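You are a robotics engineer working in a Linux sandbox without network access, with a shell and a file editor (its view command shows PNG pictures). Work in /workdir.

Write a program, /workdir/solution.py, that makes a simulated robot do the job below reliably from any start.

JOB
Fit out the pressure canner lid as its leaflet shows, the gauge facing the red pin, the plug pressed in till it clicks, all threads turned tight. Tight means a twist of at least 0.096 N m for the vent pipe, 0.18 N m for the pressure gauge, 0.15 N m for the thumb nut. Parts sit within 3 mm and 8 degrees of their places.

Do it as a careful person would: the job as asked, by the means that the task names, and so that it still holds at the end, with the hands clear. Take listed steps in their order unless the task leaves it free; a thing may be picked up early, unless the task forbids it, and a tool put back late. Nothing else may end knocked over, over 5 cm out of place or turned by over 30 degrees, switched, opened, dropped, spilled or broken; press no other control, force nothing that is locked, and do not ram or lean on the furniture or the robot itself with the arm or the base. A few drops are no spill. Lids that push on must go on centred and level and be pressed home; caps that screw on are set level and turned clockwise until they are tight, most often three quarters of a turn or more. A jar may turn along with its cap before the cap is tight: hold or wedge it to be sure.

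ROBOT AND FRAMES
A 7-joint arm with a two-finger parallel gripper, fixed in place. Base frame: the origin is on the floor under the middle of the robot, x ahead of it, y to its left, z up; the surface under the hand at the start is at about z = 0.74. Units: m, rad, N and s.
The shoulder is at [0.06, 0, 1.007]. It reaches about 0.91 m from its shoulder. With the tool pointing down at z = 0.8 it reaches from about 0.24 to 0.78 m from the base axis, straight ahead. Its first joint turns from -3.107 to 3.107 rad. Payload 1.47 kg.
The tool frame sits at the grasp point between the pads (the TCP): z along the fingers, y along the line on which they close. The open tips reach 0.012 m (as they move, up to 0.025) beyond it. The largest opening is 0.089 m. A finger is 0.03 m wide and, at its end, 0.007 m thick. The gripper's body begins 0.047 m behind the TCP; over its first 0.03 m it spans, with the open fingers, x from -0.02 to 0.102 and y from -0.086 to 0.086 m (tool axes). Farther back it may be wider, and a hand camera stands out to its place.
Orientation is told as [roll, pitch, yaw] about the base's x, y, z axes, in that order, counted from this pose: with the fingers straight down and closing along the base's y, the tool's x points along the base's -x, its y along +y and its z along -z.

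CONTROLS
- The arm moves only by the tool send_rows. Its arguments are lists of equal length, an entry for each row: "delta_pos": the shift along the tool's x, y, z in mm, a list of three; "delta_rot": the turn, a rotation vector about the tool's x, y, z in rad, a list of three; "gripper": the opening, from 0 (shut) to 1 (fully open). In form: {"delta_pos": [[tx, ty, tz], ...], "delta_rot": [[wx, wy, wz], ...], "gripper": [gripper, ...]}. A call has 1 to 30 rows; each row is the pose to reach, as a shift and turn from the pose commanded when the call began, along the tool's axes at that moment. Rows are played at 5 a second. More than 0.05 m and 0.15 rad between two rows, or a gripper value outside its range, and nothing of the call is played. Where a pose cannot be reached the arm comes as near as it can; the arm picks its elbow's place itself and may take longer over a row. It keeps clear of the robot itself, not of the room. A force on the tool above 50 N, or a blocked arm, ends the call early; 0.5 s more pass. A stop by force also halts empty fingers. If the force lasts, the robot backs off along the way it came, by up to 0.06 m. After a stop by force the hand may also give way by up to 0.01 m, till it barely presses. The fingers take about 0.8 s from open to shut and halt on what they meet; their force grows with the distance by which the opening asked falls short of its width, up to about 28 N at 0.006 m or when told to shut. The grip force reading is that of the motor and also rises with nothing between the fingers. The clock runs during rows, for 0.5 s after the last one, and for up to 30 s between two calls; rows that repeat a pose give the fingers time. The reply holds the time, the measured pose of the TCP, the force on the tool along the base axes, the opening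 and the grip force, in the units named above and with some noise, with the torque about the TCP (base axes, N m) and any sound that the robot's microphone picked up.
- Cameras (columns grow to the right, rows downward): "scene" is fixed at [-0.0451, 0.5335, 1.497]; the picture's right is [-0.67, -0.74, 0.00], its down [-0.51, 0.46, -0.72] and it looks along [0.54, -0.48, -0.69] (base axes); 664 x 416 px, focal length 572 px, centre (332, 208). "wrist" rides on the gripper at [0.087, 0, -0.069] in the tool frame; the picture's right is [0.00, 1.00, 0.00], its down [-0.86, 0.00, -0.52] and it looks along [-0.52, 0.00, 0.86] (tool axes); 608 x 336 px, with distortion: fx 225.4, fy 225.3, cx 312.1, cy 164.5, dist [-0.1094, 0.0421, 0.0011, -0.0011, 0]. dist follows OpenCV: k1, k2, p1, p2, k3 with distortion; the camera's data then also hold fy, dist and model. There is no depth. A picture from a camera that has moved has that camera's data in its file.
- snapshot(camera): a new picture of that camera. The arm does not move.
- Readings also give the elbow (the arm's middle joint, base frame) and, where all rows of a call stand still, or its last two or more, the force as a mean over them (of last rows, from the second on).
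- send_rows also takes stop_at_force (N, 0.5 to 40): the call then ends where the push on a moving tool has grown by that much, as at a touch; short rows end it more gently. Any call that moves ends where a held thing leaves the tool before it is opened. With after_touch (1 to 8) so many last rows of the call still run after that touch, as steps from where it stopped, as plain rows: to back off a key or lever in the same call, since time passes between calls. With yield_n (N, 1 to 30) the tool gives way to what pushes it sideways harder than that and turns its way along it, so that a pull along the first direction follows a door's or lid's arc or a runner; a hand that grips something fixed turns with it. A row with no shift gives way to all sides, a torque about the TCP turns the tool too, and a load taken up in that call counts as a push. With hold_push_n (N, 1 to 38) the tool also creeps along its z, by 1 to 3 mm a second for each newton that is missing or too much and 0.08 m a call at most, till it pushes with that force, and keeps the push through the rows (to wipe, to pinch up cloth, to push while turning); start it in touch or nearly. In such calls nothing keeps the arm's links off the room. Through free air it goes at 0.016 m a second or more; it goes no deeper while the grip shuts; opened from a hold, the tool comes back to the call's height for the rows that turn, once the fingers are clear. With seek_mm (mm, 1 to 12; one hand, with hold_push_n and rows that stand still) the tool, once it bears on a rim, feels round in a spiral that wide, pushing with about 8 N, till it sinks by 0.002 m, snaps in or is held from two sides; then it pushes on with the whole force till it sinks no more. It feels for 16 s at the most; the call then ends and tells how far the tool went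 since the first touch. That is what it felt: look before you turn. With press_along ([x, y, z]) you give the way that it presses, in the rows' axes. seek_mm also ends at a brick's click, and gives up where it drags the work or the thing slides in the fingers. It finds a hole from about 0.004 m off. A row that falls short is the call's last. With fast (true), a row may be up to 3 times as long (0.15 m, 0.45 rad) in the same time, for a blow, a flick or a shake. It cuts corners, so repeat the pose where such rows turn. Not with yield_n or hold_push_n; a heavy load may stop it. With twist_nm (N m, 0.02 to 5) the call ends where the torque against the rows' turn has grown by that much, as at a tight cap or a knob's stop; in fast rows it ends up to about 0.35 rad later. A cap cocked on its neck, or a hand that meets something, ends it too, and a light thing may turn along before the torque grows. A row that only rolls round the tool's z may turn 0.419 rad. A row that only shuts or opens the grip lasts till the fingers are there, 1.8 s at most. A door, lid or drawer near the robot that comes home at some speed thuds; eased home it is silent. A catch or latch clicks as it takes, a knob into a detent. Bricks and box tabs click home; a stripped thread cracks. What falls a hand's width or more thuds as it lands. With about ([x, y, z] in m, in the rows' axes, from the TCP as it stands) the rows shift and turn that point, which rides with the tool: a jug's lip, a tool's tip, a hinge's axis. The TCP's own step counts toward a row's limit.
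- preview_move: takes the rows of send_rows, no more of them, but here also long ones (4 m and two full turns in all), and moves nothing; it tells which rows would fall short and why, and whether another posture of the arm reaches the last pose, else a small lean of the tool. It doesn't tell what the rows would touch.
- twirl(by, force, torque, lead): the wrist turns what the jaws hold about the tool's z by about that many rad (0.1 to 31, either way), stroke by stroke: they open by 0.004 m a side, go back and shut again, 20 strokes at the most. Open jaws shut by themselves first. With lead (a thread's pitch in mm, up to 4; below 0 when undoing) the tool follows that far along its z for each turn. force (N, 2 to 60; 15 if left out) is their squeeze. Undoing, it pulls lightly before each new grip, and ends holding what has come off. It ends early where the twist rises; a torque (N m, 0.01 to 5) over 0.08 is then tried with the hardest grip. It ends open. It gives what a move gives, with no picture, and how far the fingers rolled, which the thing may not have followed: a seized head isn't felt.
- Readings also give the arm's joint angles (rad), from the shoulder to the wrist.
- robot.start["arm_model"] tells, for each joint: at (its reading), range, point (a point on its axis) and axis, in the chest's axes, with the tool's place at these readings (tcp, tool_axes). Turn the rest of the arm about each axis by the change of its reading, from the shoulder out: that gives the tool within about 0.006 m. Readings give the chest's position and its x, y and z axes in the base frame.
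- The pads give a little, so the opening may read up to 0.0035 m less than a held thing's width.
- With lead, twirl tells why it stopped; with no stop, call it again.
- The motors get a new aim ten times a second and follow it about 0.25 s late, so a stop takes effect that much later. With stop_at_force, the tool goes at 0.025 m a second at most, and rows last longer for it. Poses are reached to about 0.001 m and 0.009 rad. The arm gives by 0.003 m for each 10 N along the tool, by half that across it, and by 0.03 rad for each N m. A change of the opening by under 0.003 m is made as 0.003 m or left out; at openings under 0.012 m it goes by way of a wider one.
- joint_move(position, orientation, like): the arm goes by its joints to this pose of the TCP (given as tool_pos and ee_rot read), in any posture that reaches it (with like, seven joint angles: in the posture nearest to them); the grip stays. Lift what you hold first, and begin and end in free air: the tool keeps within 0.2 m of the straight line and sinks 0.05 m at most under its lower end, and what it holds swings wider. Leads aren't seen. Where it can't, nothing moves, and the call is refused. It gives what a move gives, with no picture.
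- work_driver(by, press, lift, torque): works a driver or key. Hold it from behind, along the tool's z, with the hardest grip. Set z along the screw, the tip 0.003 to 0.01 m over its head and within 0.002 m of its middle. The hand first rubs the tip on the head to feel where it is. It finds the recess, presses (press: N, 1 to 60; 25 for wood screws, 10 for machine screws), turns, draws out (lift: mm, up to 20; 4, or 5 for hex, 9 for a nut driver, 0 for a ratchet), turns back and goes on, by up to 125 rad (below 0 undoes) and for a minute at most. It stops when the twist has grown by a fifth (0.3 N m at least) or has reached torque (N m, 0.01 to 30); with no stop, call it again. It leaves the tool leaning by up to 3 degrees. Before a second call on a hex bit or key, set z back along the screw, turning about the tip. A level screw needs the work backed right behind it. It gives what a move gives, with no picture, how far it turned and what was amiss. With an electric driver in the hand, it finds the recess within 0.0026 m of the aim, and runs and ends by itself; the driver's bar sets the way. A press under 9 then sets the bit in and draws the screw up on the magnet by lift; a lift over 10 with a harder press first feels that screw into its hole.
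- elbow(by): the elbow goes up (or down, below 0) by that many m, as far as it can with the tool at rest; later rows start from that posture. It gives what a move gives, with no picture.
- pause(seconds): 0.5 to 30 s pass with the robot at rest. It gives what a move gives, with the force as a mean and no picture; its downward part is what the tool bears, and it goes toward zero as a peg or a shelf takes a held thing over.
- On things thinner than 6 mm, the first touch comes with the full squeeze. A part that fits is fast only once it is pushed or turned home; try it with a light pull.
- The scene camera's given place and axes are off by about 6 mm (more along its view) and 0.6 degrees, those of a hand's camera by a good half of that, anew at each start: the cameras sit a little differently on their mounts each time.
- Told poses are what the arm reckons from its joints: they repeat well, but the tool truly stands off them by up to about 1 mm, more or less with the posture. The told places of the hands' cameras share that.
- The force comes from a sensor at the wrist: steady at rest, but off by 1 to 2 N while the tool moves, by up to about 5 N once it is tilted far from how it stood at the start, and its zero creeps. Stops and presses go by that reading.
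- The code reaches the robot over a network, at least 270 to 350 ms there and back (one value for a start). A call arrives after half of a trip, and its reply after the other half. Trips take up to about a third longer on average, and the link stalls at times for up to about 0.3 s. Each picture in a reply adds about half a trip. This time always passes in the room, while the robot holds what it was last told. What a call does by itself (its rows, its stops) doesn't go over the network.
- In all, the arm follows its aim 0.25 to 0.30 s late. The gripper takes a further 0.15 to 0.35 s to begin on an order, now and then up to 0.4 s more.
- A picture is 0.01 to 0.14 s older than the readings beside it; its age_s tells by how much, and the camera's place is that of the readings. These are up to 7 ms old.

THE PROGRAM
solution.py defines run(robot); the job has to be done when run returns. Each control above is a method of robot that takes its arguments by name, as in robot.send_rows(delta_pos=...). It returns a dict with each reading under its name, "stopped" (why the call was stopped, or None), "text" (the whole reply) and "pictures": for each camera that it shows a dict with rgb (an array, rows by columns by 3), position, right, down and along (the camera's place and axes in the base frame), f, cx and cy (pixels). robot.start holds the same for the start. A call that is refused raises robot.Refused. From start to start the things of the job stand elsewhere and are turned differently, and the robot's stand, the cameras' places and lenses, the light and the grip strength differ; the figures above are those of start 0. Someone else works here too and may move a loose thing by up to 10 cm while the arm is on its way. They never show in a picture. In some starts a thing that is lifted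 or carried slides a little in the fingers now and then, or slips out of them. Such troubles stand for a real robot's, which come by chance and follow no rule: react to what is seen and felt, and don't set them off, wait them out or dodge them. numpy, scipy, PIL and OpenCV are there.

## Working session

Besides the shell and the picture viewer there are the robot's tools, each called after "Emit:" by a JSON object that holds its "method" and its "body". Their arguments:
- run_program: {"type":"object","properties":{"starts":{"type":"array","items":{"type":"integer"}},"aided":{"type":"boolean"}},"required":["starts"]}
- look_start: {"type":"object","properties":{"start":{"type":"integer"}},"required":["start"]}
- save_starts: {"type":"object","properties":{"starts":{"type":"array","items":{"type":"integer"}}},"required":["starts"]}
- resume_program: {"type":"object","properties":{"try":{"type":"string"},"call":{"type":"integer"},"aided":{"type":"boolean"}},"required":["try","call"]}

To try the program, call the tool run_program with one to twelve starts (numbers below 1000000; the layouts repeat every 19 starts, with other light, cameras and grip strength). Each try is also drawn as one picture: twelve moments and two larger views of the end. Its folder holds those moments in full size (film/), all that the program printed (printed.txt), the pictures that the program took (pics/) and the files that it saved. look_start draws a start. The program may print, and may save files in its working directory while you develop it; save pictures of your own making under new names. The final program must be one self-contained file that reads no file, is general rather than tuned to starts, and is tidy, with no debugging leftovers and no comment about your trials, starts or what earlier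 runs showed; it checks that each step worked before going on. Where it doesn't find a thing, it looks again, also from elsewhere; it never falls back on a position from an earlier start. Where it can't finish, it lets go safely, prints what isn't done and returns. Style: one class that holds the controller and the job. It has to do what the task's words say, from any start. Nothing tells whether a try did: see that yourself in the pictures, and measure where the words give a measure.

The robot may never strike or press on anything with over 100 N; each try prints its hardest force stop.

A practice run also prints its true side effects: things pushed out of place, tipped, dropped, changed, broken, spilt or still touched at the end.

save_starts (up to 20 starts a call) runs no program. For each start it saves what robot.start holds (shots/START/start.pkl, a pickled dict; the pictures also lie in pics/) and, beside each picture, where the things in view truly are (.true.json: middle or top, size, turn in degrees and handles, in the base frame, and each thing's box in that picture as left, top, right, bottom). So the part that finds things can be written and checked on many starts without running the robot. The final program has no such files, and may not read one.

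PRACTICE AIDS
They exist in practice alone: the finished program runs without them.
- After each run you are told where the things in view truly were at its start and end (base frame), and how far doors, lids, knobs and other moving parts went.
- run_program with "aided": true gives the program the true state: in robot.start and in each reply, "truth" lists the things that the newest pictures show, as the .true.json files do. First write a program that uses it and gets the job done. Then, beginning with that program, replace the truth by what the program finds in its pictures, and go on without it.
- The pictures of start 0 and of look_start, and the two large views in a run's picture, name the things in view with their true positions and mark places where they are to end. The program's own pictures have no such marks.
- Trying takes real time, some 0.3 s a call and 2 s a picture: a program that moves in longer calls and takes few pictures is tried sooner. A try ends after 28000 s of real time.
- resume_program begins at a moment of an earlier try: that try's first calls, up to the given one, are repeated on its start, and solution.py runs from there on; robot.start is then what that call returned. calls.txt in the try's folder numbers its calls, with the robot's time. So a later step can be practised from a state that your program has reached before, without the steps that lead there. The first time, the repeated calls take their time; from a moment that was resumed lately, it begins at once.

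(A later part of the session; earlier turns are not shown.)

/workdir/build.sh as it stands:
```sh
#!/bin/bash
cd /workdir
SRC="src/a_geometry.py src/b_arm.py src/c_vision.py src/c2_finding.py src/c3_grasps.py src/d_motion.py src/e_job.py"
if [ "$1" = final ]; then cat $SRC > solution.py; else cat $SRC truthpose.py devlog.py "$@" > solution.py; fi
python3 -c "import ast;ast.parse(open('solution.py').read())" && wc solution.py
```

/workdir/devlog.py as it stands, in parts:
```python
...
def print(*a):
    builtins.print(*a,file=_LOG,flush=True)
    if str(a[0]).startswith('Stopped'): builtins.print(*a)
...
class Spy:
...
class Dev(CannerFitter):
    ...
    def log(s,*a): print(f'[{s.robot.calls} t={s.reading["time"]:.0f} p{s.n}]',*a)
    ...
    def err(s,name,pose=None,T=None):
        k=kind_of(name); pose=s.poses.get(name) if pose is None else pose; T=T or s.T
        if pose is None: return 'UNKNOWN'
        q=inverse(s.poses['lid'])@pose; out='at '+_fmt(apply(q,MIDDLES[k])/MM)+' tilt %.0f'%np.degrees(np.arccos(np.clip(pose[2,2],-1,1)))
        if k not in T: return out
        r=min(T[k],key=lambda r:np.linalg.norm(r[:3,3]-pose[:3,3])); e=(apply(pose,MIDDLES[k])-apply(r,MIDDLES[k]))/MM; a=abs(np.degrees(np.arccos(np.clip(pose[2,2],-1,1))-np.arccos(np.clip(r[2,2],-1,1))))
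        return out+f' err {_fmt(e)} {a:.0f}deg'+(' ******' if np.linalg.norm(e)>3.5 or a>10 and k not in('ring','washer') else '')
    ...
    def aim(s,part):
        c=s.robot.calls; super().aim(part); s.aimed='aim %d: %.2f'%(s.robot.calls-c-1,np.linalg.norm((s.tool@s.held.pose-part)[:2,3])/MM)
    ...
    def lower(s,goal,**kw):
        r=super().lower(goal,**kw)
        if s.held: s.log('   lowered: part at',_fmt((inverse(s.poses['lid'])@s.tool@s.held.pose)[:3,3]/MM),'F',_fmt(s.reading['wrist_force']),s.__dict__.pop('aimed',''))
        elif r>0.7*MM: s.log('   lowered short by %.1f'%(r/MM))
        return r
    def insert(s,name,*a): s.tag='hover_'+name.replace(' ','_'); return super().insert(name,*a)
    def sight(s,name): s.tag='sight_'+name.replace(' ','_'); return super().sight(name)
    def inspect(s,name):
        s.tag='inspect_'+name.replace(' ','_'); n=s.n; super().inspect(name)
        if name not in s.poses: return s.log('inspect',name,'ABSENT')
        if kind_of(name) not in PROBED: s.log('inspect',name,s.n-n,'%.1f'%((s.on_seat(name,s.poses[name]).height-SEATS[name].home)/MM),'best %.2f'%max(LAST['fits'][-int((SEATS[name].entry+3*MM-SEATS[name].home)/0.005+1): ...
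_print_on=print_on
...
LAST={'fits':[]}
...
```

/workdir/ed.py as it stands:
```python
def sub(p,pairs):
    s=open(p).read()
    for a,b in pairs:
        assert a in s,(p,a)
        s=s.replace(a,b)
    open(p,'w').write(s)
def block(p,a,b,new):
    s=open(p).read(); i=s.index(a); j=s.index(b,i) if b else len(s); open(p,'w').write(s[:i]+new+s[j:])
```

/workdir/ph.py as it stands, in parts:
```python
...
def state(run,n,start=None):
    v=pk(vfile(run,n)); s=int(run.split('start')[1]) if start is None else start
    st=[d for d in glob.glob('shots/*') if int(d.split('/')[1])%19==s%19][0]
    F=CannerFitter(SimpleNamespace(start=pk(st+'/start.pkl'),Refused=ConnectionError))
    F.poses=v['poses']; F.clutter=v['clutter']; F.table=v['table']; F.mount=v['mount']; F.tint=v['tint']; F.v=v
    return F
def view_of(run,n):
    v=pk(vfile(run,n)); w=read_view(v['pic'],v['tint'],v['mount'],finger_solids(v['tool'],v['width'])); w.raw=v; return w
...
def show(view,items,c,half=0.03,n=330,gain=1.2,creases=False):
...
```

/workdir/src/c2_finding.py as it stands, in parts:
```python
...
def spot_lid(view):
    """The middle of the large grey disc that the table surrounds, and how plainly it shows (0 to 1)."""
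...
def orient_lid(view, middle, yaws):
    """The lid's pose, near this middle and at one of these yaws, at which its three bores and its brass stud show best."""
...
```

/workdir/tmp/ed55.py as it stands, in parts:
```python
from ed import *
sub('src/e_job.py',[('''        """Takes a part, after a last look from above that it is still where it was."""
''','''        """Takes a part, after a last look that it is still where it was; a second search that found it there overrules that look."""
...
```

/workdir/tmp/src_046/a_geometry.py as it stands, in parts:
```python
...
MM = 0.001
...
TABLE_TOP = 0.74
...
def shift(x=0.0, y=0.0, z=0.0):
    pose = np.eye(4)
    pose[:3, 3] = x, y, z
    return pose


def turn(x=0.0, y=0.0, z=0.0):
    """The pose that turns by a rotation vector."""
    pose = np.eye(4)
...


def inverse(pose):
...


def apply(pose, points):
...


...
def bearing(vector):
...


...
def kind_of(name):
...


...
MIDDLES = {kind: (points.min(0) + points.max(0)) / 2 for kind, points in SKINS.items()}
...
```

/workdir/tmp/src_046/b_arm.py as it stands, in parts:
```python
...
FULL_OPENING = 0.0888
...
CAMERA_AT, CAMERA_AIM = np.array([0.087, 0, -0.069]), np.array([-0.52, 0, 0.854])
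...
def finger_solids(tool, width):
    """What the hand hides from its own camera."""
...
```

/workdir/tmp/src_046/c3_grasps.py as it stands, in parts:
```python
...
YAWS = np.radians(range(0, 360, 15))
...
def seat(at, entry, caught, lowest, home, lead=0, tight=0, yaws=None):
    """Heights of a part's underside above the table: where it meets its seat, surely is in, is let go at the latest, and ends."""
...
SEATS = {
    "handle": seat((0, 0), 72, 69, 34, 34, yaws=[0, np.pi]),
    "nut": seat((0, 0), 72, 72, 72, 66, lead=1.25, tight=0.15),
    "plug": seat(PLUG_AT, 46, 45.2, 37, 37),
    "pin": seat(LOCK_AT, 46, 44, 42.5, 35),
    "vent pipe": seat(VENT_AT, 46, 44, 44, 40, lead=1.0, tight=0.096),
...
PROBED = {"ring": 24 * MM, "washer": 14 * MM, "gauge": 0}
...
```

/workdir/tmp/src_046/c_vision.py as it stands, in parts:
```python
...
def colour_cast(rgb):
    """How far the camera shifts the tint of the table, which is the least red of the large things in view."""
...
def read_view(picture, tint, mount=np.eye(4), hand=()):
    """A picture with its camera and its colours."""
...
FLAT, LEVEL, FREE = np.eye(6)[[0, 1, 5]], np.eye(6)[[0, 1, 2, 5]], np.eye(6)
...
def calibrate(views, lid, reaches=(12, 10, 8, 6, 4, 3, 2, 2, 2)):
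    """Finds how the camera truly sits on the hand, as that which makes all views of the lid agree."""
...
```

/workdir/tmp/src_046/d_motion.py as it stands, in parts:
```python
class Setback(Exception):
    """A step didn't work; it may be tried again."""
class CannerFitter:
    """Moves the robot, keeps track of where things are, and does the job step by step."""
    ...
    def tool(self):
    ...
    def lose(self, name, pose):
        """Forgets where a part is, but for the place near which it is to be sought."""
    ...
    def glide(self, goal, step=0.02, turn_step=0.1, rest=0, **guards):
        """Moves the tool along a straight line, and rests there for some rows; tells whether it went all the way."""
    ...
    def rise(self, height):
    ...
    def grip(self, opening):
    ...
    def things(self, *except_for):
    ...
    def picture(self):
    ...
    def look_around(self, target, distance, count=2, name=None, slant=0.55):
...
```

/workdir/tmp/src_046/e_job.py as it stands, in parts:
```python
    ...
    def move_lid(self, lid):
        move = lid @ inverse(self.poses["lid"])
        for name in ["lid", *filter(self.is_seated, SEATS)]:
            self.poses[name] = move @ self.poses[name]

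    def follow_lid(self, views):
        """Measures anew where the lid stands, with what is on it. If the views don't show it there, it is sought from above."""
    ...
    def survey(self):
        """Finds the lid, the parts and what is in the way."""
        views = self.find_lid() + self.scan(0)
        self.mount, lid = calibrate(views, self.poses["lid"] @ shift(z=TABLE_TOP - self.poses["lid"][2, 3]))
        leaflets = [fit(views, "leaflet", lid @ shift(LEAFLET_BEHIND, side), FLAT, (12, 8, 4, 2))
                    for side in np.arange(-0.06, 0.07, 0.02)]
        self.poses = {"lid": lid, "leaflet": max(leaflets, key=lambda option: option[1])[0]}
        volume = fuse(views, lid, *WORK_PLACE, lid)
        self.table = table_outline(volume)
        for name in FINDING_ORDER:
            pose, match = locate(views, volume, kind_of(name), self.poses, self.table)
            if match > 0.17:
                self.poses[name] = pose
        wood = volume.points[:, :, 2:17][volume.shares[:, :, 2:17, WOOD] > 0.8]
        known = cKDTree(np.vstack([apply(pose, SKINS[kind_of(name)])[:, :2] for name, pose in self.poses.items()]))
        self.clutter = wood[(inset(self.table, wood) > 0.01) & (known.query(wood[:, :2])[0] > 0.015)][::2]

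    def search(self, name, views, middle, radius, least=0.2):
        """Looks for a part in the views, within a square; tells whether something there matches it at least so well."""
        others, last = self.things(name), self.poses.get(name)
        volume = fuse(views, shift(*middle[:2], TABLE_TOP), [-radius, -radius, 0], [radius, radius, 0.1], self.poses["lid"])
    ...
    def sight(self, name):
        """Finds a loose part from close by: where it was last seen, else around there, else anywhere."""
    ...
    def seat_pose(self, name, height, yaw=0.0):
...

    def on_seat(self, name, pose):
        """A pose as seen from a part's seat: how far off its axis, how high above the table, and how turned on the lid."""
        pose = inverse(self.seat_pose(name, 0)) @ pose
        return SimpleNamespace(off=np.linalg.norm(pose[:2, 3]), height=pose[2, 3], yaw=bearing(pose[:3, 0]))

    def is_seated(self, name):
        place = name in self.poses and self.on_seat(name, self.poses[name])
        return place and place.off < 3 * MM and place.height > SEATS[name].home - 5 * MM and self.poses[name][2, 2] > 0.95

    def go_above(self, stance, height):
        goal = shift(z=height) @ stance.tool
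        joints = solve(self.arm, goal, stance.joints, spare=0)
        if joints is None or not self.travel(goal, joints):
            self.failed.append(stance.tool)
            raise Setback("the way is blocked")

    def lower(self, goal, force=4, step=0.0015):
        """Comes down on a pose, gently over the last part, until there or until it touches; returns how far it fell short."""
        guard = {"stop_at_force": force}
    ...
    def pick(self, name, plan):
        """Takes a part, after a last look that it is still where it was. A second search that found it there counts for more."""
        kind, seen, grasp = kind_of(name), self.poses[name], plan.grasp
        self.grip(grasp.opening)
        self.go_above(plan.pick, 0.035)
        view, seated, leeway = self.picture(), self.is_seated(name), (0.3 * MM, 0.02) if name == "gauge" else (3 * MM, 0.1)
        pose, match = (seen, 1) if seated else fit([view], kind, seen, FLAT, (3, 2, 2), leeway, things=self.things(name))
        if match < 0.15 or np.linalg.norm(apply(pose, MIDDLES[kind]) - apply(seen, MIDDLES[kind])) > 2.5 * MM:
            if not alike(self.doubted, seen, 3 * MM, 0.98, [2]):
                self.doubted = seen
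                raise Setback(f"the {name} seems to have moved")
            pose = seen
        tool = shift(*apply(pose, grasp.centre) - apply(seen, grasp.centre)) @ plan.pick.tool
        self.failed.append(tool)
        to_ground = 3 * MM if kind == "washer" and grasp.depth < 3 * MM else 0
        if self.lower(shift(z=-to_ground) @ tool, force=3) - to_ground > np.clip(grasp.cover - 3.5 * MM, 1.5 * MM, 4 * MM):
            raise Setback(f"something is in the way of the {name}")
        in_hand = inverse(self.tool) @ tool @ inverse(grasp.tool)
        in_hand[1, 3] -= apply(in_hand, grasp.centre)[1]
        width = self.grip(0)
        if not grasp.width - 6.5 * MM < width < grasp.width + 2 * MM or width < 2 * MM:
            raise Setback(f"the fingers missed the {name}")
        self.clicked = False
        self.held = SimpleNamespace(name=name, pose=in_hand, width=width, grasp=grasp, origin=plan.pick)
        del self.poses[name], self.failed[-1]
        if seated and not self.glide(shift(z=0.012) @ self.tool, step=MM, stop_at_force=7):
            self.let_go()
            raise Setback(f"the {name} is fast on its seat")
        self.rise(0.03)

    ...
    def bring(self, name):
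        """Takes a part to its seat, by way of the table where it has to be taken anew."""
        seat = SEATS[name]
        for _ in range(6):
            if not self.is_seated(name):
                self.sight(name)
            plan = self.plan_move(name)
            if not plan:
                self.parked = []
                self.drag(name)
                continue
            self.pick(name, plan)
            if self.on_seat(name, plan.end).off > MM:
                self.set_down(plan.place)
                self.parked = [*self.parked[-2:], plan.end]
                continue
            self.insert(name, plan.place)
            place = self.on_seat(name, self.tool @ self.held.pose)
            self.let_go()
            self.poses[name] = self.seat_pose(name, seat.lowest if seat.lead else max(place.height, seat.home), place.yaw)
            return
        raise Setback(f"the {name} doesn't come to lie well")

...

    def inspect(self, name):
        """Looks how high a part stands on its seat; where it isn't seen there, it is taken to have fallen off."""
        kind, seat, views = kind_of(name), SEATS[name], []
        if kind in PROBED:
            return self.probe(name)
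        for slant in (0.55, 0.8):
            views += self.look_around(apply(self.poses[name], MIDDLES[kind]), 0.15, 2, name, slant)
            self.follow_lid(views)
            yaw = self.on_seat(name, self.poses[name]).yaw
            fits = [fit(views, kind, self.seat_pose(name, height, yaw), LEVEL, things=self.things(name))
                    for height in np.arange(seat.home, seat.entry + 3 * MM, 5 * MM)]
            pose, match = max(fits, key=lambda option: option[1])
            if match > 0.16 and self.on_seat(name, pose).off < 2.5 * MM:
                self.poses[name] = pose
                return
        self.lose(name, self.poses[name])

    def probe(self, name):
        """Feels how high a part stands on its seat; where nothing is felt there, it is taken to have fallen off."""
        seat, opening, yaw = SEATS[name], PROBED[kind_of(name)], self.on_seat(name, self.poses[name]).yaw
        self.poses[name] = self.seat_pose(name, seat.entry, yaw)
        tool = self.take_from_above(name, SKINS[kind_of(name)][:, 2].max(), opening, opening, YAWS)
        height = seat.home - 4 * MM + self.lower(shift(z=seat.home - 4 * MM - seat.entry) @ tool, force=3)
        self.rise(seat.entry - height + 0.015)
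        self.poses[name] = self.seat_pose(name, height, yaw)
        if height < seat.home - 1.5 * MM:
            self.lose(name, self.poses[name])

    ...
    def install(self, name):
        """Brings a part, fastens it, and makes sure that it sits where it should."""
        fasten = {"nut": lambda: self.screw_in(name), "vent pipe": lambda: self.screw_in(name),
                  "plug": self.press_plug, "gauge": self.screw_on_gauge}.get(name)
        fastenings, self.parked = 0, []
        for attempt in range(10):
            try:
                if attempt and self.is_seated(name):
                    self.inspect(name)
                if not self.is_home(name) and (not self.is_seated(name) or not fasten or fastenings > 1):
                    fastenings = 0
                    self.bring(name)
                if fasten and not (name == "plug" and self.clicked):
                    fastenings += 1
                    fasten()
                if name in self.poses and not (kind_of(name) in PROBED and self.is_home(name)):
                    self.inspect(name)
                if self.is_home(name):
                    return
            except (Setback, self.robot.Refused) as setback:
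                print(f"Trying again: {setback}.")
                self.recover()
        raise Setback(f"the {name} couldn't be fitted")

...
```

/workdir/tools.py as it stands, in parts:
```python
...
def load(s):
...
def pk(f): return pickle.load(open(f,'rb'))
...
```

```bash
cd /workdir && cat > tmp/ed57.py <<'E'
from ed import *
p='src/e_job.py'
sub(p,[
('''        for name in ["lid", *filter(self.is_seated, SEATS)]:''','''        for name in ["lid", *filter(self.is_lodged, SEATS)]:'''),
('''    def is_seated(self, name):
        place = name in self.poses and self.on_seat(name, self.poses[name])
        return place and place.off < 3 * MM and place.height > SEATS[name].home - 5 * MM and self.poses[name][2, 2] > 0.95
''','''    def is_lodged(self, name, within=9 * MM, upright=0.7):
        """Whether a part stands on its seat, if only askew."""
        place = name in self.poses and self.on_seat(name, self.poses[name])
        return place and place.off < within and place.height > SEATS[name].home - 5 * MM and self.poses[name][2, 2] > upright

    def is_seated(self, name):
        return self.is_lodged(name, 3 * MM, 0.97)
'''),
('''        view, seated, leeway = self.picture(), self.is_seated(name), (0.3 * MM, 0.02) if name == "gauge" else (3 * MM, 0.1)
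        pose, match = (seen, 1) if seated else''','''        view, lodged, leeway = self.picture(), self.is_lodged(name), (0.3 * MM, 0.02) if name == "gauge" else (3 * MM, 0.1)
        pose, match = (seen, 1) if lodged else'''),
('''        if seated and not self.glide(''','''        if lodged and not self.glide('''),
('''            if not self.is_seated(name):
                self.sight(name)''','''            if not self.is_lodged(name):
                self.sight(name)'''),
('''                if attempt and self.is_seated(name):''','''                if attempt and self.is_lodged(name):'''),
('''        """Looks how high a part stands on its seat; where it isn't seen there, it is taken to have fallen off."""''',
 '''        """Looks how a part stands on its seat, upright or askew; where it isn't seen there, it is taken to have fallen off."""'''),
('''                self.poses[name] = pose
                return
        self.lose(name, self.poses[name])
''','''                self.poses[name] = pose
                return
        leans = [self.seat_pose(name, seat.entry - 2 * MM, yaw) @ turn(*0.35 * turn(z=way)[:3, 0]) for way in YAWS[::3]]
        fits = [fit(views, kind, lean, FREE, (8, 6, 4, 3, 2, 2), things=self.things(name)) for lean in leans]
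        self.poses[name], match = max(fits, key=lambda option: option[1])
        if match < 0.2 or not self.is_lodged(name):
            self.lose(name, self.seat_pose(name, seat.entry))
'''),
])
E
PYTHONPATH=. python3 tmp/ed57.py
cat > tmp/off169.py <<'E'
from ph import *
import json
D='runs/047_start169/pics/'
def pic(n):
    p=json.load(open(D+f'{n:03d}_wrist.json')); p['rgb']=cv2.imread(D+f'{n:03d}_wrist.png')[...,::-1].copy(); return p
CAM=shift(*CAMERA_AT); CAM[:3,:3]=np.transpose([[0,1,0],[-0.854,0,-0.52],CAMERA_AIM])
tint=colour_cast(pic(4)['rgb'])
def vw(n,mount=np.eye(4)):
    p=pic(n); v=read_view(p,tint,mount); v.hand=finger_solids(v.told@inverse(CAM),FULL_OPENING); v.raw=dict(pic=p); return v
vs=[vw(n) for n in (4,7,11,15,19,22,26,30,33,37,40,44)]
lid=orient_lid(vs[0],spot_lid(vs[0])[0],np.radians(range(0,360,2)))
mount,lid=calibrate(vs[:4],lid); mount,lid=calibrate(vs,lid@shift(z=TABLE_TOP-lid[2,3]))
print(mount[:3,3]/MM,lid[:3,3],np.degrees(bearing(lid[:3,0])))
F=CannerFitter(SimpleNamespace(start=pk('shots/0/start.pkl'),Refused=ConnectionError)); F.poses={'lid':lid}
for n in ('handle','nut','plug','pin'): F.poses[n]=F.seat_pose(n,SEATS[n].home)
views=[vw(n,mount) for n in (376,379,382,385)]
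it=iter([views[:2],views[2:]]); F.look_around=lambda *a:next(it)
_fit=fit
def fit(*a,**k):
    r=_fit(*a,**k); print('  fit',a[1],len(a[0]),'%.2f'%r[1],(inverse(F.seat_pose('vent pipe',0))@r[0])[:3,3]/MM,'tilt %.0f'%np.degrees(np.arccos(min(r[0][2,2],1)))); return r
F.poses['vent pipe']=F.seat_pose('vent pipe',0.046); t=time.time(); F.inspect('vent pipe'); print(time.time()-t,F.is_lodged('vent pipe'),F.is_seated('vent pipe'))
P=F.poses['vent pipe']; print(apply(P,MIDDLES['vent pipe']))
cv2.imwrite('tmp/fit169.png',np.hstack([show(v,[('vent pipe',P)],apply(P,MIDDLES['vent pipe'])) for v in views]))
E
OMP_NUM_THREADS=1 PYTHONPATH=$PYTHONPATH:. python3 tmp/off169.py
```

```text
[ 0.773 -4.114 -8.589] [ 0.485 -0.04   0.74 ] -0.05123525471033927
1.0427391529083252 True False
[ 0.443 -0.095  0.804]
```

View /workdir/tmp/fit169.png

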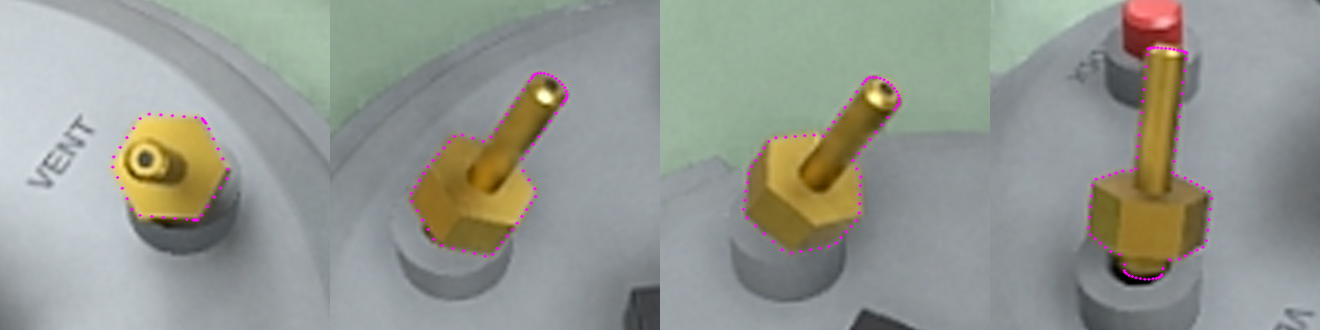

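```bash
cd /workdir && sed -i 's/^def fit(\*a,\*\*k):/import ph\ndef fit2(*a,**k):/; s/^F.poses\[.vent pipe.\]=F.seat_pose/ph.fit=fit2\n&/' tmp/off169.py && OMP_NUM_THREADS=1 PYTHONPATH=$PYTHONPATH:. python3 tmp/off169.py; grep -l ABSENT runs/0[34]*/log.txt | xargs grep -H ABSENT
```

```text
[ 0.773 -4.114 -8.589] [ 0.485 -0.04   0.74 ] -0.05123525471033927
  fit lid 2 0.40 [34.952 68.106 -0.268] tilt 0
  fit vent pipe 2 0.21 [ 0.413  3.203 43.826] tilt 0
  fit vent pipe 2 0.22 [ 0.437  3.321 44.319] tilt 0
  fit lid 4 0.42 [37.752 66.294  0.212] tilt 0
  fit vent pipe 4 0.20 [ 0.842  3.108 44.59 ] tilt 0
  fit vent pipe 4 0.19 [ 0.714  3.074 45.102] tilt 0
  fit vent pipe 4 0.18 [ 1.709  7.958 46.192] tilt 27
  fit vent pipe 4 0.24 [-1.774  5.809 45.438] tilt 21
  fit vent pipe 4 0.24 [-3.79   3.908 45.685] tilt 26
  fit vent pipe 4 0.34 [ 0.207 -0.375 45.691] tilt 19
  fit vent pipe 4 0.54 [ 2.119 -1.848 45.882] tilt 27
  fit vent pipe 4 0.53 [ 1.93  -2.057 45.983] tilt 28
  fit vent pipe 4 0.20 [ 3.279  3.081 44.7  ] tilt 16
  fit vent pipe 4 0.21 [ 4.919  6.028 46.442] tilt 26
1.0230612754821777 True False
[ 0.443 -0.095  0.804]
runs/030_start121/log.txt:[511 t=1284 p95] probe washer ABSENT
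runs/030_start121/log.txt:[511 t=1284 p95] inspect washer ABSENT
runs/030_start124/log.txt:[294 t=809 p54] inspect vent pipe ABSENT
runs/032_start134/log.txt:[308 t=811 p59] inspect pin ABSENT
runs/043_start151/log.txt:[280 t=696 p50] inspect vent pipe ABSENT
```

```bash
cd /workdir && cp tmp/src_046/*.py src/ && cat > tmp/ed57.py <<'E'
from ed import *
p='src/e_job.py'
sub(p,[
('''        for name in ["lid", *filter(self.is_seated, SEATS)]:''','''        for name in ["lid", *filter(self.is_lodged, SEATS)]:'''),
('''        view, seated, leeway = self.picture(), self.is_seated(name), (0.3 * MM, 0.02) if name == "gauge" else (3 * MM, 0.1)
        pose, match = (seen, 1) if seated else''','''        view, lodged, leeway = self.picture(), self.is_lodged(name), (0.3 * MM, 0.02) if name == "gauge" else (3 * MM, 0.1)
        pose, match = (seen, 1) if lodged else'''),
('''        if seated and not self.glide(''','''        if lodged and not self.glide('''),
('''            if not self.is_seated(name):
                self.sight(name)''','''            if not self.is_lodged(name):
                self.sight(name)'''),
('''                if attempt and self.is_seated(name):''','''                if attempt and self.is_lodged(name):'''),
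])
block(p,'    def on_seat(','    def go_above(','''    def on_seat(self, name, pose):
        """A pose as seen from a part's seat: how far off its axis, how high above the table, and how turned on the lid.

        A part is lodged where it stands on its seat at all, and seated where it stands there straight.
        """
        pose = inverse(self.seat_pose(name, 0)) @ pose
        off, height, upright = np.linalg.norm(pose[:2, 3]), pose[2, 3], pose[2, 2]
        lodged = off < 9 * MM and height > SEATS[name].home - 5 * MM and upright > 0.7
        return SimpleNamespace(off=off, height=height, yaw=bearing(pose[:3, 0]),
                               lodged=lodged, seated=lodged and off < 2.5 * MM and upright > 0.98)

    def is_lodged(self, name):
        return name in self.poses and self.on_seat(name, self.poses[name]).lodged

    def is_seated(self, name):
        return name in self.poses and self.on_seat(name, self.poses[name]).seated

''')
block(p,'    def inspect(','    def probe(','''    def fit_on_seat(self, name, views):
        """The pose on its seat in which a part best matches the views, and that match; an askew one has to do so far better."""
        kind, seat, others, yaw = kind_of(name), SEATS[name], self.things(name), self.on_seat(name, self.poses[name]).yaw
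        fits = [fit(views, kind, self.seat_pose(name, height, yaw), LEVEL, things=others)
                for height in np.arange(seat.home, seat.entry + 3 * MM, 5 * MM)]
        for way in YAWS[::3]:
            askew = self.seat_pose(name, seat.entry - 2 * MM, yaw) @ turn(0.35 * np.cos(way), 0.35 * np.sin(way))
            pose, match = fit(views, kind, askew, FREE, (8, 6, 4, 3, 2, 2), things=others)
            fits.append((pose, 0.6 * match))
        return max(fits, key=lambda option: option[1])

    def inspect(self, name):
        """Looks how a part stands on its seat; where it isn't seen there, it is taken to have fallen off."""
        kind, views = kind_of(name), []
        if kind in PROBED:
            return self.probe(name)
        for slant in (0.55, 0.8):
            views += self.look_around(apply(self.poses[name], MIDDLES[kind]), 0.15, 2, name, slant)
            self.follow_lid(views)
            pose, match = self.fit_on_seat(name, views)
            place = self.on_seat(name, pose)
            if match > 0.16 and (place.seated or place.lodged and len(views) > 2):
                self.poses[name] = pose
                return
        self.lose(name, self.poses[name])

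''')
E
PYTHONPATH=. python3 tmp/ed57.py
cat > tmp/insp.py <<'E'
from ph import *
import ph,re,sys
rec=[]
_fit=fit
def fit2(*a,**k):
    r=_fit(*a,**k); rec.append((len(a[3]),r)); return r
ph.fit=fit2
for d in sorted(glob.glob('runs/0[34]*_start*')):
    run=d[5:]
    if run<'031': continue
    fs=sorted(glob.glob(d+'/v_*_inspect_*.pkl')); groups=[]
    for f in fs:
        n,name=re.search(r'v_(\d+)_inspect_(.*)\.pkl',f).groups(); n=int(n); name=name.replace('_',' ')
        if groups and groups[-1][0]==name and groups[-1][1][-1]==n-1: groups[-1][1].append(n)
        else: groups.append((name,[n]))
    for name,ns in groups:
        if kind_of(name) in PROBED: continue
        F=state(run,ns[0])
        if name not in F.poses: continue
        views=[view_of(run,n) for n in ns[:4]]
        F.rise=lambda h:1/0
        try: F.follow_lid(views)
        except ZeroDivisionError: continue
        rec.clear(); pose,m=F.fit_on_seat(name,views); pl=F.on_seat(name,pose)
        lv=max(r[1] for k,r in rec if k==4); fr=max(r[1] for k,r in rec if k==6)
        print(run,name,len(views),'level %.2f free %.2f ratio %.2f'%(lv,fr,fr/max(lv,1e-3)),'off %.1f h %.1f tilt %.0f'%(pl.off/MM,(pl.height-SEATS[name].home)/MM,np.degrees(np.arccos(min(pose[2,2],1)))),pl.seated,pl.lodged,'<<<' if 0.6*fr>lv or not pl.seated or m<0.16 else '',flush=True)
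E
OMP_NUM_THREADS=1 PYTHONPATH=$PYTHONPATH:. timeout 570 python3 tmp/insp.py > tmp/insp.txt; wc -l tmp/insp.txt; grep '<<<' tmp/insp.txt; echo; sort -t' ' -k1,1 tmp/insp.txt | awk '{for(i=1;i<=NF;i++) if($i=="ratio") print $(i+1), $0}' | sort -rn | head -20
```

```text
221 tmp/insp.txt
032_start134 pin 4 level 0.01 free 0.01 ratio 0.79 off 0.1 h 5.1 tilt 0 True True <<<
043_start151 vent pipe 4 level 0.03 free 0.03 ratio 0.90 off 1.5 h -1.0 tilt 0 True True <<<

1.12 043_start152 nut 2 level 0.39 free 0.44 ratio 1.12 off 0.3 h 0.5 tilt 0 True True 
1.11 031_start128 nut 2 level 0.47 free 0.52 ratio 1.11 off 0.4 h 0.1 tilt 0 True True 
1.10 032_start136 nut 2 level 0.51 free 0.56 ratio 1.10 off 0.2 h 0.0 tilt 0 True True 
1.09 045_start160 nut 2 level 0.48 free 0.52 ratio 1.09 off 0.1 h 0.2 tilt 0 True True 
1.08 040_start143 nut 2 level 0.38 free 0.41 ratio 1.08 off 0.3 h 0.1 tilt 0 True True 
1.06 043_start151 plug 2 level 0.48 free 0.51 ratio 1.06 off 0.4 h -0.1 tilt 0 True True 
1.06 031_start127 nut 2 level 0.52 free 0.56 ratio 1.06 off 0.4 h 0.3 tilt 0 True True 
1.05 045_start158 nut 2 level 0.47 free 0.50 ratio 1.05 off 0.2 h 0.1 tilt 0 True True 
1.05 043_start154 nut 2 level 0.54 free 0.56 ratio 1.05 off 0.5 h 0.3 tilt 0 True True 
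1.05 043_start152 plug 2 level 0.52 free 0.54 ratio 1.05 off 0.3 h -0.1 tilt 0 True True 
1.05 034_start139 nut 2 level 0.51 free 0.53 ratio 1.05 off 0.1 h 0.1 tilt 0 True True 
1.04 043_start149 nut 2 level 0.47 free 0.49 ratio 1.04 off 0.3 h 0.5 tilt 0 True True 
1.04 034_start142 nut 2 level 0.50 free 0.52 ratio 1.04 off 0.2 h 0.6 tilt 0 True True 
1.03 040_start148 nut 2 level 0.54 free 0.56 ratio 1.03 off 0.5 h -0.7 tilt 0 True True 
1.03 040_start144 nut 2 level 0.46 free 0.48 ratio 1.03 off 0.5 h -0.2 tilt 0 True True 
1.03 032_start133 nut 2 level 0.51 free 0.52 ratio 1.03 off 0.2 h 0.9 tilt 0 True True 
1.02 045_start156 nut 2 level 0.50 free 0.50 ratio 1.02 off 0.1 h 0.5 tilt 0 True True 
1.02 043_start151 nut 2 level 0.38 free 0.39 ratio 1.02 off 0.0 h 1.1 tilt 0 True True 
1.02 031_start126 plug 2 level 0.53 free 0.54 ratio 1.02 off 0.4 h -0.2 tilt 0 True True 
1.01 045_start160 plug 2 level 0.51 free 0.52 ratio 1.01 off 0.2 h 0.1 tilt 0 True True 
```

```bash
cd /workdir && cat > tmp/ed58.py <<'E'
from ed import *
p='src/e_job.py'
sub(p,[
('''        for way in YAWS[::3]:
            askew = self.seat_pose(name, seat.entry - 2 * MM, yaw) @ turn(0.35 * np.cos(way), 0.35 * np.sin(way))
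''','''        for lean, way in itertools.product((0.35, 0.8), YAWS[::3]):
            askew = self.seat_pose(name, seat.entry - 2 * MM, yaw) @ turn(lean * np.cos(way), lean * np.sin(way))
'''),
('fits.append((pose, 0.6 * match))','fits.append((pose, 0.75 * match))'),
('an askew one has to do so far better','an askew one has to do clearly better'),
('and upright > 0.7','and upright > 0.5'),
])
E
PYTHONPATH=. python3 tmp/ed58.py
python3 - <<'E'
import pickle
st=pickle.load(open('/workdir/shots/0/start.pkl','rb'))
S={k:st[k] for k in('arm_model','chest position','chest axes')}
open('/workdir/tmp/res169.py','w').write(f'S={S!r}\n'+'''
def run(robot):
    spy=Spy(robot); spy.start={**S,**robot.start,'pictures':robot.snapshot(camera='scene')['pictures']}; F=Dev(spy)
    F.opening=F.reading['grip_width']
    try:
        F.rise(0.08); F.survey()
        for n in ('handle','nut','plug','pin'): F.poses[n]=F.seat_pose(n,SEATS[n].home)
        F.poses['vent pipe']=F.seat_pose('vent pipe',SEATS['vent pipe'].entry)
        F.inspect('vent pipe'); F.install('vent pipe'); F.install('regulator')
    except (SystemError,Setback) as e: print('Stopped',e)
''')
E
./build.sh tmp/res169.py
```

```text
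  1803  11723 100552 solution.py
```

Emit:
{"method": "resume_program", "body": {"try": "047_start169", "call": 339, "aided": true}}

```text
start 169: the program ran to its end; ended at 1115 s after 104 calls; force stops 0; side effects: none; picture: runs/048_start169/film.png
truly, at the start (base frame, m): lid handle middle [0.644, 0.233, 0.756], turned -137.0 degrees; lock pin middle [0.461, -0.192, 0.751], turned -76.0 degrees; regulator weight middle [0.48, 0.225, 0.76], turned 116.0 degrees; weight ring middle [0.302, 0.004, 0.744], turned -39.0 degrees; weight ring middle [0.513, 0.137, 0.744], turned -116.0 degrees; gauge washer middle [0.435, 0.144, 0.756], turned -78.0 degrees; thumb nut middle [0.338, 0.133, 0.746], turned 177.0 degrees; safety plug middle [0.312, -0.139, 0.749], turned -1.0 degrees; vent pipe middle [0.487, -0.294, 0.75], turned -115.0 degrees; pressure gauge middle [0.358, -0.282, 0.75], turned 42.0 degrees; fittings board middle [0.505, -0.24, 0.753], turned -90.0 degrees; pressure canner lid middle [0.485, -0.04, 0.776], turned -90.0 degrees; canner lid leaflet middle [0.724, -0.04, 0.883], turned -90.0 degrees
truly, at the end (base frame, m): lid handle middle [0.482, -0.038, 0.79], turned 90.0 degrees; lock pin middle [0.413, -0.038, 0.786], turned -76.0 degrees; regulator weight middle [0.444, -0.105, 0.82], turned 115.0 degrees; weight ring middle [0.302, 0.004, 0.744], turned -39.0 degrees; weight ring middle [0.513, 0.137, 0.744], turned -116.0 degrees; gauge washer middle [0.435, 0.144, 0.756], turned -78.0 degrees; thumb nut middle [0.483, -0.039, 0.812], turned -40.0 degrees; safety plug middle [0.444, 0.027, 0.787], turned 14.0 degrees; pressure gauge middle [0.358, -0.282, 0.75], turned 42.0 degrees; pressure canner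 lid middle [0.483, -0.039, 0.776], turned -90.0 degrees; fittings board middle [0.505, -0.24, 0.753], turned -90.0 degrees; washer rest middle [0.435, 0.144, 0.747], turned -78.0 degrees; canner lid leaflet middle [0.724, -0.04, 0.883], turned -90.0 degrees; long rail middle [0.38, 0.29, 0.762], turned -90.0 degrees; short rail middle [0.517, 0.29, 0.762], turned -90.0 degrees; short rail middle [0.608, 0.29, 0.762], turned -90.0 degrees
```

```bash
cd /workdir && cut -c1-170 runs/048_start169/log.txt | sed 's/ q .*//' | head -70
```

```text
[13 t=823 p4]    lid 4 match 0.26 0.0 0.0 0.0 0.00
[37 t=858 p12] survey 59s mount 2.2 -3.0 -8.6 clutter 6740
     handle UNKNOWN
     vent pipe UNKNOWN
     nut UNKNOWN
     pin UNKNOWN
     plug UNKNOWN
[43 t=879 p14]    lid 2 match 0.48 -0.8 0.3 -0.5 0.40
[43 t=879 p14] inspect vent pipe 2 4.2 best 0.18 at -38.2 -67.5 65.1 tilt 0 err 0.1 -0.7 -0.3 0deg
[47 t=887 p15]    lid 1 match 0.39 1.1 -0.8 0.0 -0.28
   [50] t=923 twirl z 77.0 w 32.4 F 0.0 0.0 0.4 M [0.03, -0.01, -0.01] |  |  7.994
   [52] t=955 twirl z 75.2 w 32.4 F -0.4 0.6 0.1 M [-0.05, -0.07, 0.0] |  |  7.994
   [54] t=994 twirl z 73.8 w 32.4 F -0.4 0.3 0.2 M [-0.01, -0.07, -0.01] |  |  7.994
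   [56] t=1010 twirl z 73.5 w 33.2 F -0.2 0.6 0.3 M [-0.05, -0.05, -0.01] | the twist at the wrist rose to the torque asked for |  1.466
   [58] t=1032 twirl z 73.4 w 29.1 F -0.4 0.1 0.2 M [0.01, -0.08, -0.01] | the twist at the wrist rose to the torque asked for |  0.017
[66 t=1044 p17]    lid 2 match 0.44 -1.0 1.1 -0.5 -0.08
[66 t=1044 p17] inspect vent pipe 2 0.4 best 0.16 at -38.5 -68.1 61.3 tilt 0 err -1.5 -0.7 -0.6 0deg
[66 t=1044 p17] DONE vent pipe at -38.5 -68.1 61.3 tilt 0 err -1.5 -0.7 -0.6 0deg yaw 11.6 
[75 t=1059 p20] search regulator 0.06 3 match 0.25 at -1.4 263.8 21.6 tilt 0 err 0.3 1.2 0.6 0deg
[75 t=1059 p20] plan regulator 0>0 0.6s cost 0.39 way (0, 0) at 0.0 0.0 -6.0 pick 0 c0.00 place 0 c0.29
[83 t=1077 p21] picked regulator width 18.0 match 0.61
[87 t=1083 p22] hold regulator shift 0.1 0.0 0.1 at -38.9 -66.9 116.4 tilt 0 err 0.1 0.5 0.4 0deg
[87 t=1083 p22]    lid 1 match 0.38 0.7 -1.1 0.0 0.13
[94 t=1100 p22]    lowered: part at -38.1 -65.8 61.4 F -0.2 0.4 0.8 aim 4: 0.23
[103 t=1114 p24]    lid 2 match 0.48 -0.7 0.6 0.3 -0.06
[103 t=1114 p24] inspect regulator 2 0.9 best 0.16 at -37.9 -66.9 80.9 tilt 0 err 0.2 -0.1 0.2 0deg
[103 t=1114 p24] DONE regulator at -37.9 -66.9 80.9 tilt 0 err 0.2 -0.1 0.2 0deg yaw 74.7 
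```

```bash
cd /workdir && python3 - <<'E'
from ed import *
sub('devlog.py',[("""'best %.2f'%max(LAST['fits'][-int((SEATS[name].entry+3*MM-SEATS[name].home)/0.005+1):]),""",""),
("    def insert(s,name,*a):","""    def fit_on_seat(s,name,views):
        p,m=super().fit_on_seat(name,views); q=s.on_seat(name,p); s.log('   on seat',name,len(views),'match %.2f off %.1f h %.1f'%(m,q.off/MM,(q.height-SEATS[name].home)/MM),q.seated,q.lodged,s.err(name,p)); return p,m
    def insert(s,name,*a):""")])
E
cat > tmp/askew.py <<'E'

class Askew(Dev):
    spoiled=()
    def feel_in(s,name,yaw):
        if name in s.spoiled or name in ('second ring','gauge'): return super().feel_in(name,yaw)
        s.spoiled+=(name,); seat=SEATS[name]
        goal=s.seat_pose(name,seat.entry+6*MM,yaw); axis=s.tool[:3,1]
        R=min((turn(*k*0.33*axis) for k in (1,-1)),key=lambda R:(R@s.tool)[2,2]); goal[:3,:3]=R[:3,:3]@goal[:3,:3]
        s.aim(goal); s.lower(shift(z=-0.010)@s.tool,step=MM)
        held,s.held=s.held,None; s.grip(held.grasp.opening)
        s.poses[name]=s.seat_pose(name,seat.entry,yaw)
        raise Setback('RELEASED ASKEW '+name)
def run(robot):
    try: Askew(Spy(robot)).run()
    except SystemError as e: print('Stopped',e)
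E
./build.sh tmp/askew.py
```

```text
  1809  11647 100006 solution.py
```

Emit:
{"method": "run_program", "body": {"starts": [169,160,158], "aided": true}}

```text
start 169: the program ran to its end; ended at 2607 s after 1302 calls; force stops 0; side effects: none; picture: runs/049_start169/film.png
truly, at the start (base frame, m): lid handle middle [0.644, 0.233, 0.756], turned -137.0 degrees; lock pin middle [0.461, -0.192, 0.751], turned -76.0 degrees; regulator weight middle [0.48, 0.225, 0.76], turned 116.0 degrees; weight ring middle [0.302, 0.004, 0.744], turned -39.0 degrees; weight ring middle [0.513, 0.137, 0.744], turned -116.0 degrees; gauge washer middle [0.435, 0.144, 0.756], turned -78.0 degrees; thumb nut middle [0.338, 0.133, 0.746], turned 177.0 degrees; safety plug middle [0.312, -0.139, 0.749], turned -1.0 degrees; vent pipe middle [0.487, -0.294, 0.75], turned -115.0 degrees; pressure gauge middle [0.358, -0.282, 0.75], turned 42.0 degrees; fittings board middle [0.505, -0.24, 0.753], turned -90.0 degrees; pressure canner lid middle [0.485, -0.04, 0.776], turned -90.0 degrees; canner lid leaflet middle [0.724, -0.04, 0.883], turned -90.0 degrees
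truly, at the end (base frame, m): lid handle middle [0.482, -0.038, 0.79], turned 89.0 degrees; lock pin middle [0.413, -0.038, 0.786], turned -78.0 degrees; regulator weight middle [0.444, -0.104, 0.82], turned 109.0 degrees; weight ring middle [0.444, -0.104, 0.811], turned -4.0 degrees; weight ring middle [0.524, 0.125, 0.744], turned -84.0 degrees; gauge washer middle [0.435, 0.144, 0.756], turned -78.0 degrees; thumb nut middle [0.483, -0.039, 0.812], turned -45.0 degrees; safety plug middle [0.446, 0.028, 0.787], turned 20.0 degrees; vent pipe middle [0.444, -0.104, 0.801], turned -169.0 degrees; pressure gauge middle [0.358, -0.282, 0.75], turned 42.0 degrees; short rail middle [0.608, 0.29, 0.762], turned -90.0 degrees; short rail middle [0.517, 0.29, 0.762], turned -90.0 degrees; long rail middle [0.562, 0.335, 0.762], turned -90.0 degrees; washer rest middle [0.435, 0.144, 0.747], turned -78.0 degrees; canner lid leaflet middle [0.724, -0.04, 0.883], turned -90.0 degrees; long rail middle [0.38, 0.29, 0.762], turned -90.0 degrees
Stopped too many pictures

start 160: the program ran to its end; ended at 2045 s after 950 calls; force stops 0; side effects: none; picture: runs/049_start160/film.png
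truly, at the start (base frame, m): lid handle middle [0.319, 0.591, 0.756], turned -63.0 degrees; lock pin middle [0.624, 0.347, 0.751], turned -172.0 degrees; regulator weight middle [0.149, 0.438, 0.76], turned 87.0 degrees; weight ring middle [0.222, 0.531, 0.744], turned 138.0 degrees; weight ring middle [0.408, 0.596, 0.744], turned -171.0 degrees; gauge washer middle [0.228, 0.414, 0.756], turned -46.0 degrees; thumb nut middle [0.302, 0.53, 0.746], turned 166.0 degrees; safety plug middle [0.368, 0.199, 0.749], turned 0.0 degrees; vent pipe middle [0.553, 0.13, 0.75], turned 112.0 degrees; pressure gauge middle [0.539, 0.194, 0.768], turned -20.0 degrees; washer rest middle [0.228, 0.414, 0.747], turned -46.0 degrees; long rail middle [0.134, 0.544, 0.762], turned -45.0 degrees; long rail middle [0.102, 0.576, 0.762], turned -45.0 degrees; short rail middle [0.231, 0.641, 0.762], turned -45.0 degrees; pressure canner lid middle [0.442, 0.385, 0.776], turned -45.0 degrees; long rail middle [0.231, 0.705, 0.762], turned -45.0 degrees
truly, at the end (base frame, m): lid handle middle [0.442, 0.386, 0.79], turned -46.0 degrees; lock pin middle [0.392, 0.337, 0.786], turned 150.0 degrees; regulator weight middle [0.462, 0.313, 0.82], turned 2.0 degrees; weight ring middle [0.463, 0.313, 0.82], turned 144.0 degrees; weight ring middle [0.462, 0.313, 0.811], turned -178.0 degrees; gauge washer middle [0.488, 0.433, 0.787], turned -110.0 degrees; thumb nut middle [0.442, 0.386, 0.812], turned -47.0 degrees; safety plug middle [0.368, 0.406, 0.787], turned -6.0 degrees; pressure gauge middle [0.42, 0.183, 0.75], turned 19.0 degrees; short rail middle [0.295, 0.706, 0.762], turned -45.0 degrees; short rail middle [0.231, 0.641, 0.762], turned -45.0 degrees; long rail middle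 [0.231, 0.705, 0.762], turned -45.0 degrees; long rail middle [0.134, 0.544, 0.762], turned -45.0 degrees; long rail middle [0.102, 0.576, 0.762], turned -45.0 degrees; washer rest middle [0.228, 0.414, 0.747], turned -46.0 degrees; canner lid leaflet middle [0.611, 0.554, 0.883], turned -45.0 degrees
Stopped too many pictures

start 158: the program ran to its end; ended at 1686 s after 699 calls; force stops 1, the hardest at 65 N; side effects: none; picture: runs/049_start158/film.png
truly, at the start (base frame, m): lid handle middle [0.597, 0.345, 0.756], turned -10.0 degrees; lock pin middle [0.313, -0.039, 0.751], turned -79.0 degrees; regulator weight middle [0.472, 0.261, 0.76], turned 3.0 degrees; weight ring middle [0.534, 0.253, 0.744], turned -172.0 degrees; weight ring middle [0.486, 0.333, 0.744], turned -85.0 degrees; gauge washer middle [0.373, 0.273, 0.756], turned -62.0 degrees; thumb nut middle [0.336, 0.345, 0.746], turned 48.0 degrees; safety plug middle [0.604, -0.128, 0.749], turned -32.0 degrees; vent pipe middle [0.487, -0.081, 0.75], turned -103.0 degrees; pressure gauge middle [0.311, -0.115, 0.76], turned -133.0 degrees; pressure canner lid middle [0.485, 0.06, 0.776], turned -90.0 degrees; canner lid leaflet middle [0.724, 0.06, 0.883], turned -90.0 degrees; washer rest middle [0.373, 0.273, 0.747], turned -62.0 degrees; fittings board middle [0.449, -0.131, 0.753], turned -83.0 degrees; short rail middle [0.517, 0.39, 0.762], turned -90.0 degrees; long rail middle [0.38, 0.39, 0.762], turned -90.0 degrees
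truly, at the end (base frame, m): lid handle middle [0.483, 0.058, 0.79], turned -90.0 degrees; lock pin middle [0.413, 0.058, 0.786], turned -51.0 degrees; regulator weight middle [0.447, -0.008, 0.82], turned -59.0 degrees; weight ring middle [0.447, 0.036, 0.779], turned -134.0 degrees; weight ring middle [0.486, 0.333, 0.744], turned -85.0 degrees; gauge washer middle [0.373, 0.273, 0.756], turned -62.0 degrees; thumb nut middle [0.483, 0.059, 0.812], turned 170.0 degrees; safety plug middle [0.444, 0.124, 0.787], turned 25.0 degrees; vent pipe middle [0.446, -0.008, 0.801], turned -100.0 degrees; pressure gauge middle [0.311, -0.115, 0.76], turned -133.0 degrees; pressure canner lid middle [0.483, 0.059, 0.776], turned -89.0 degrees; canner lid leaflet middle [0.724, 0.06, 0.883], turned -90.0 degrees; fittings board middle [0.449, -0.131, 0.753], turned -83.0 degrees
Stopped, as the first ring couldn't be fitted. Not done: first ring, second ring, washer, gauge.
```

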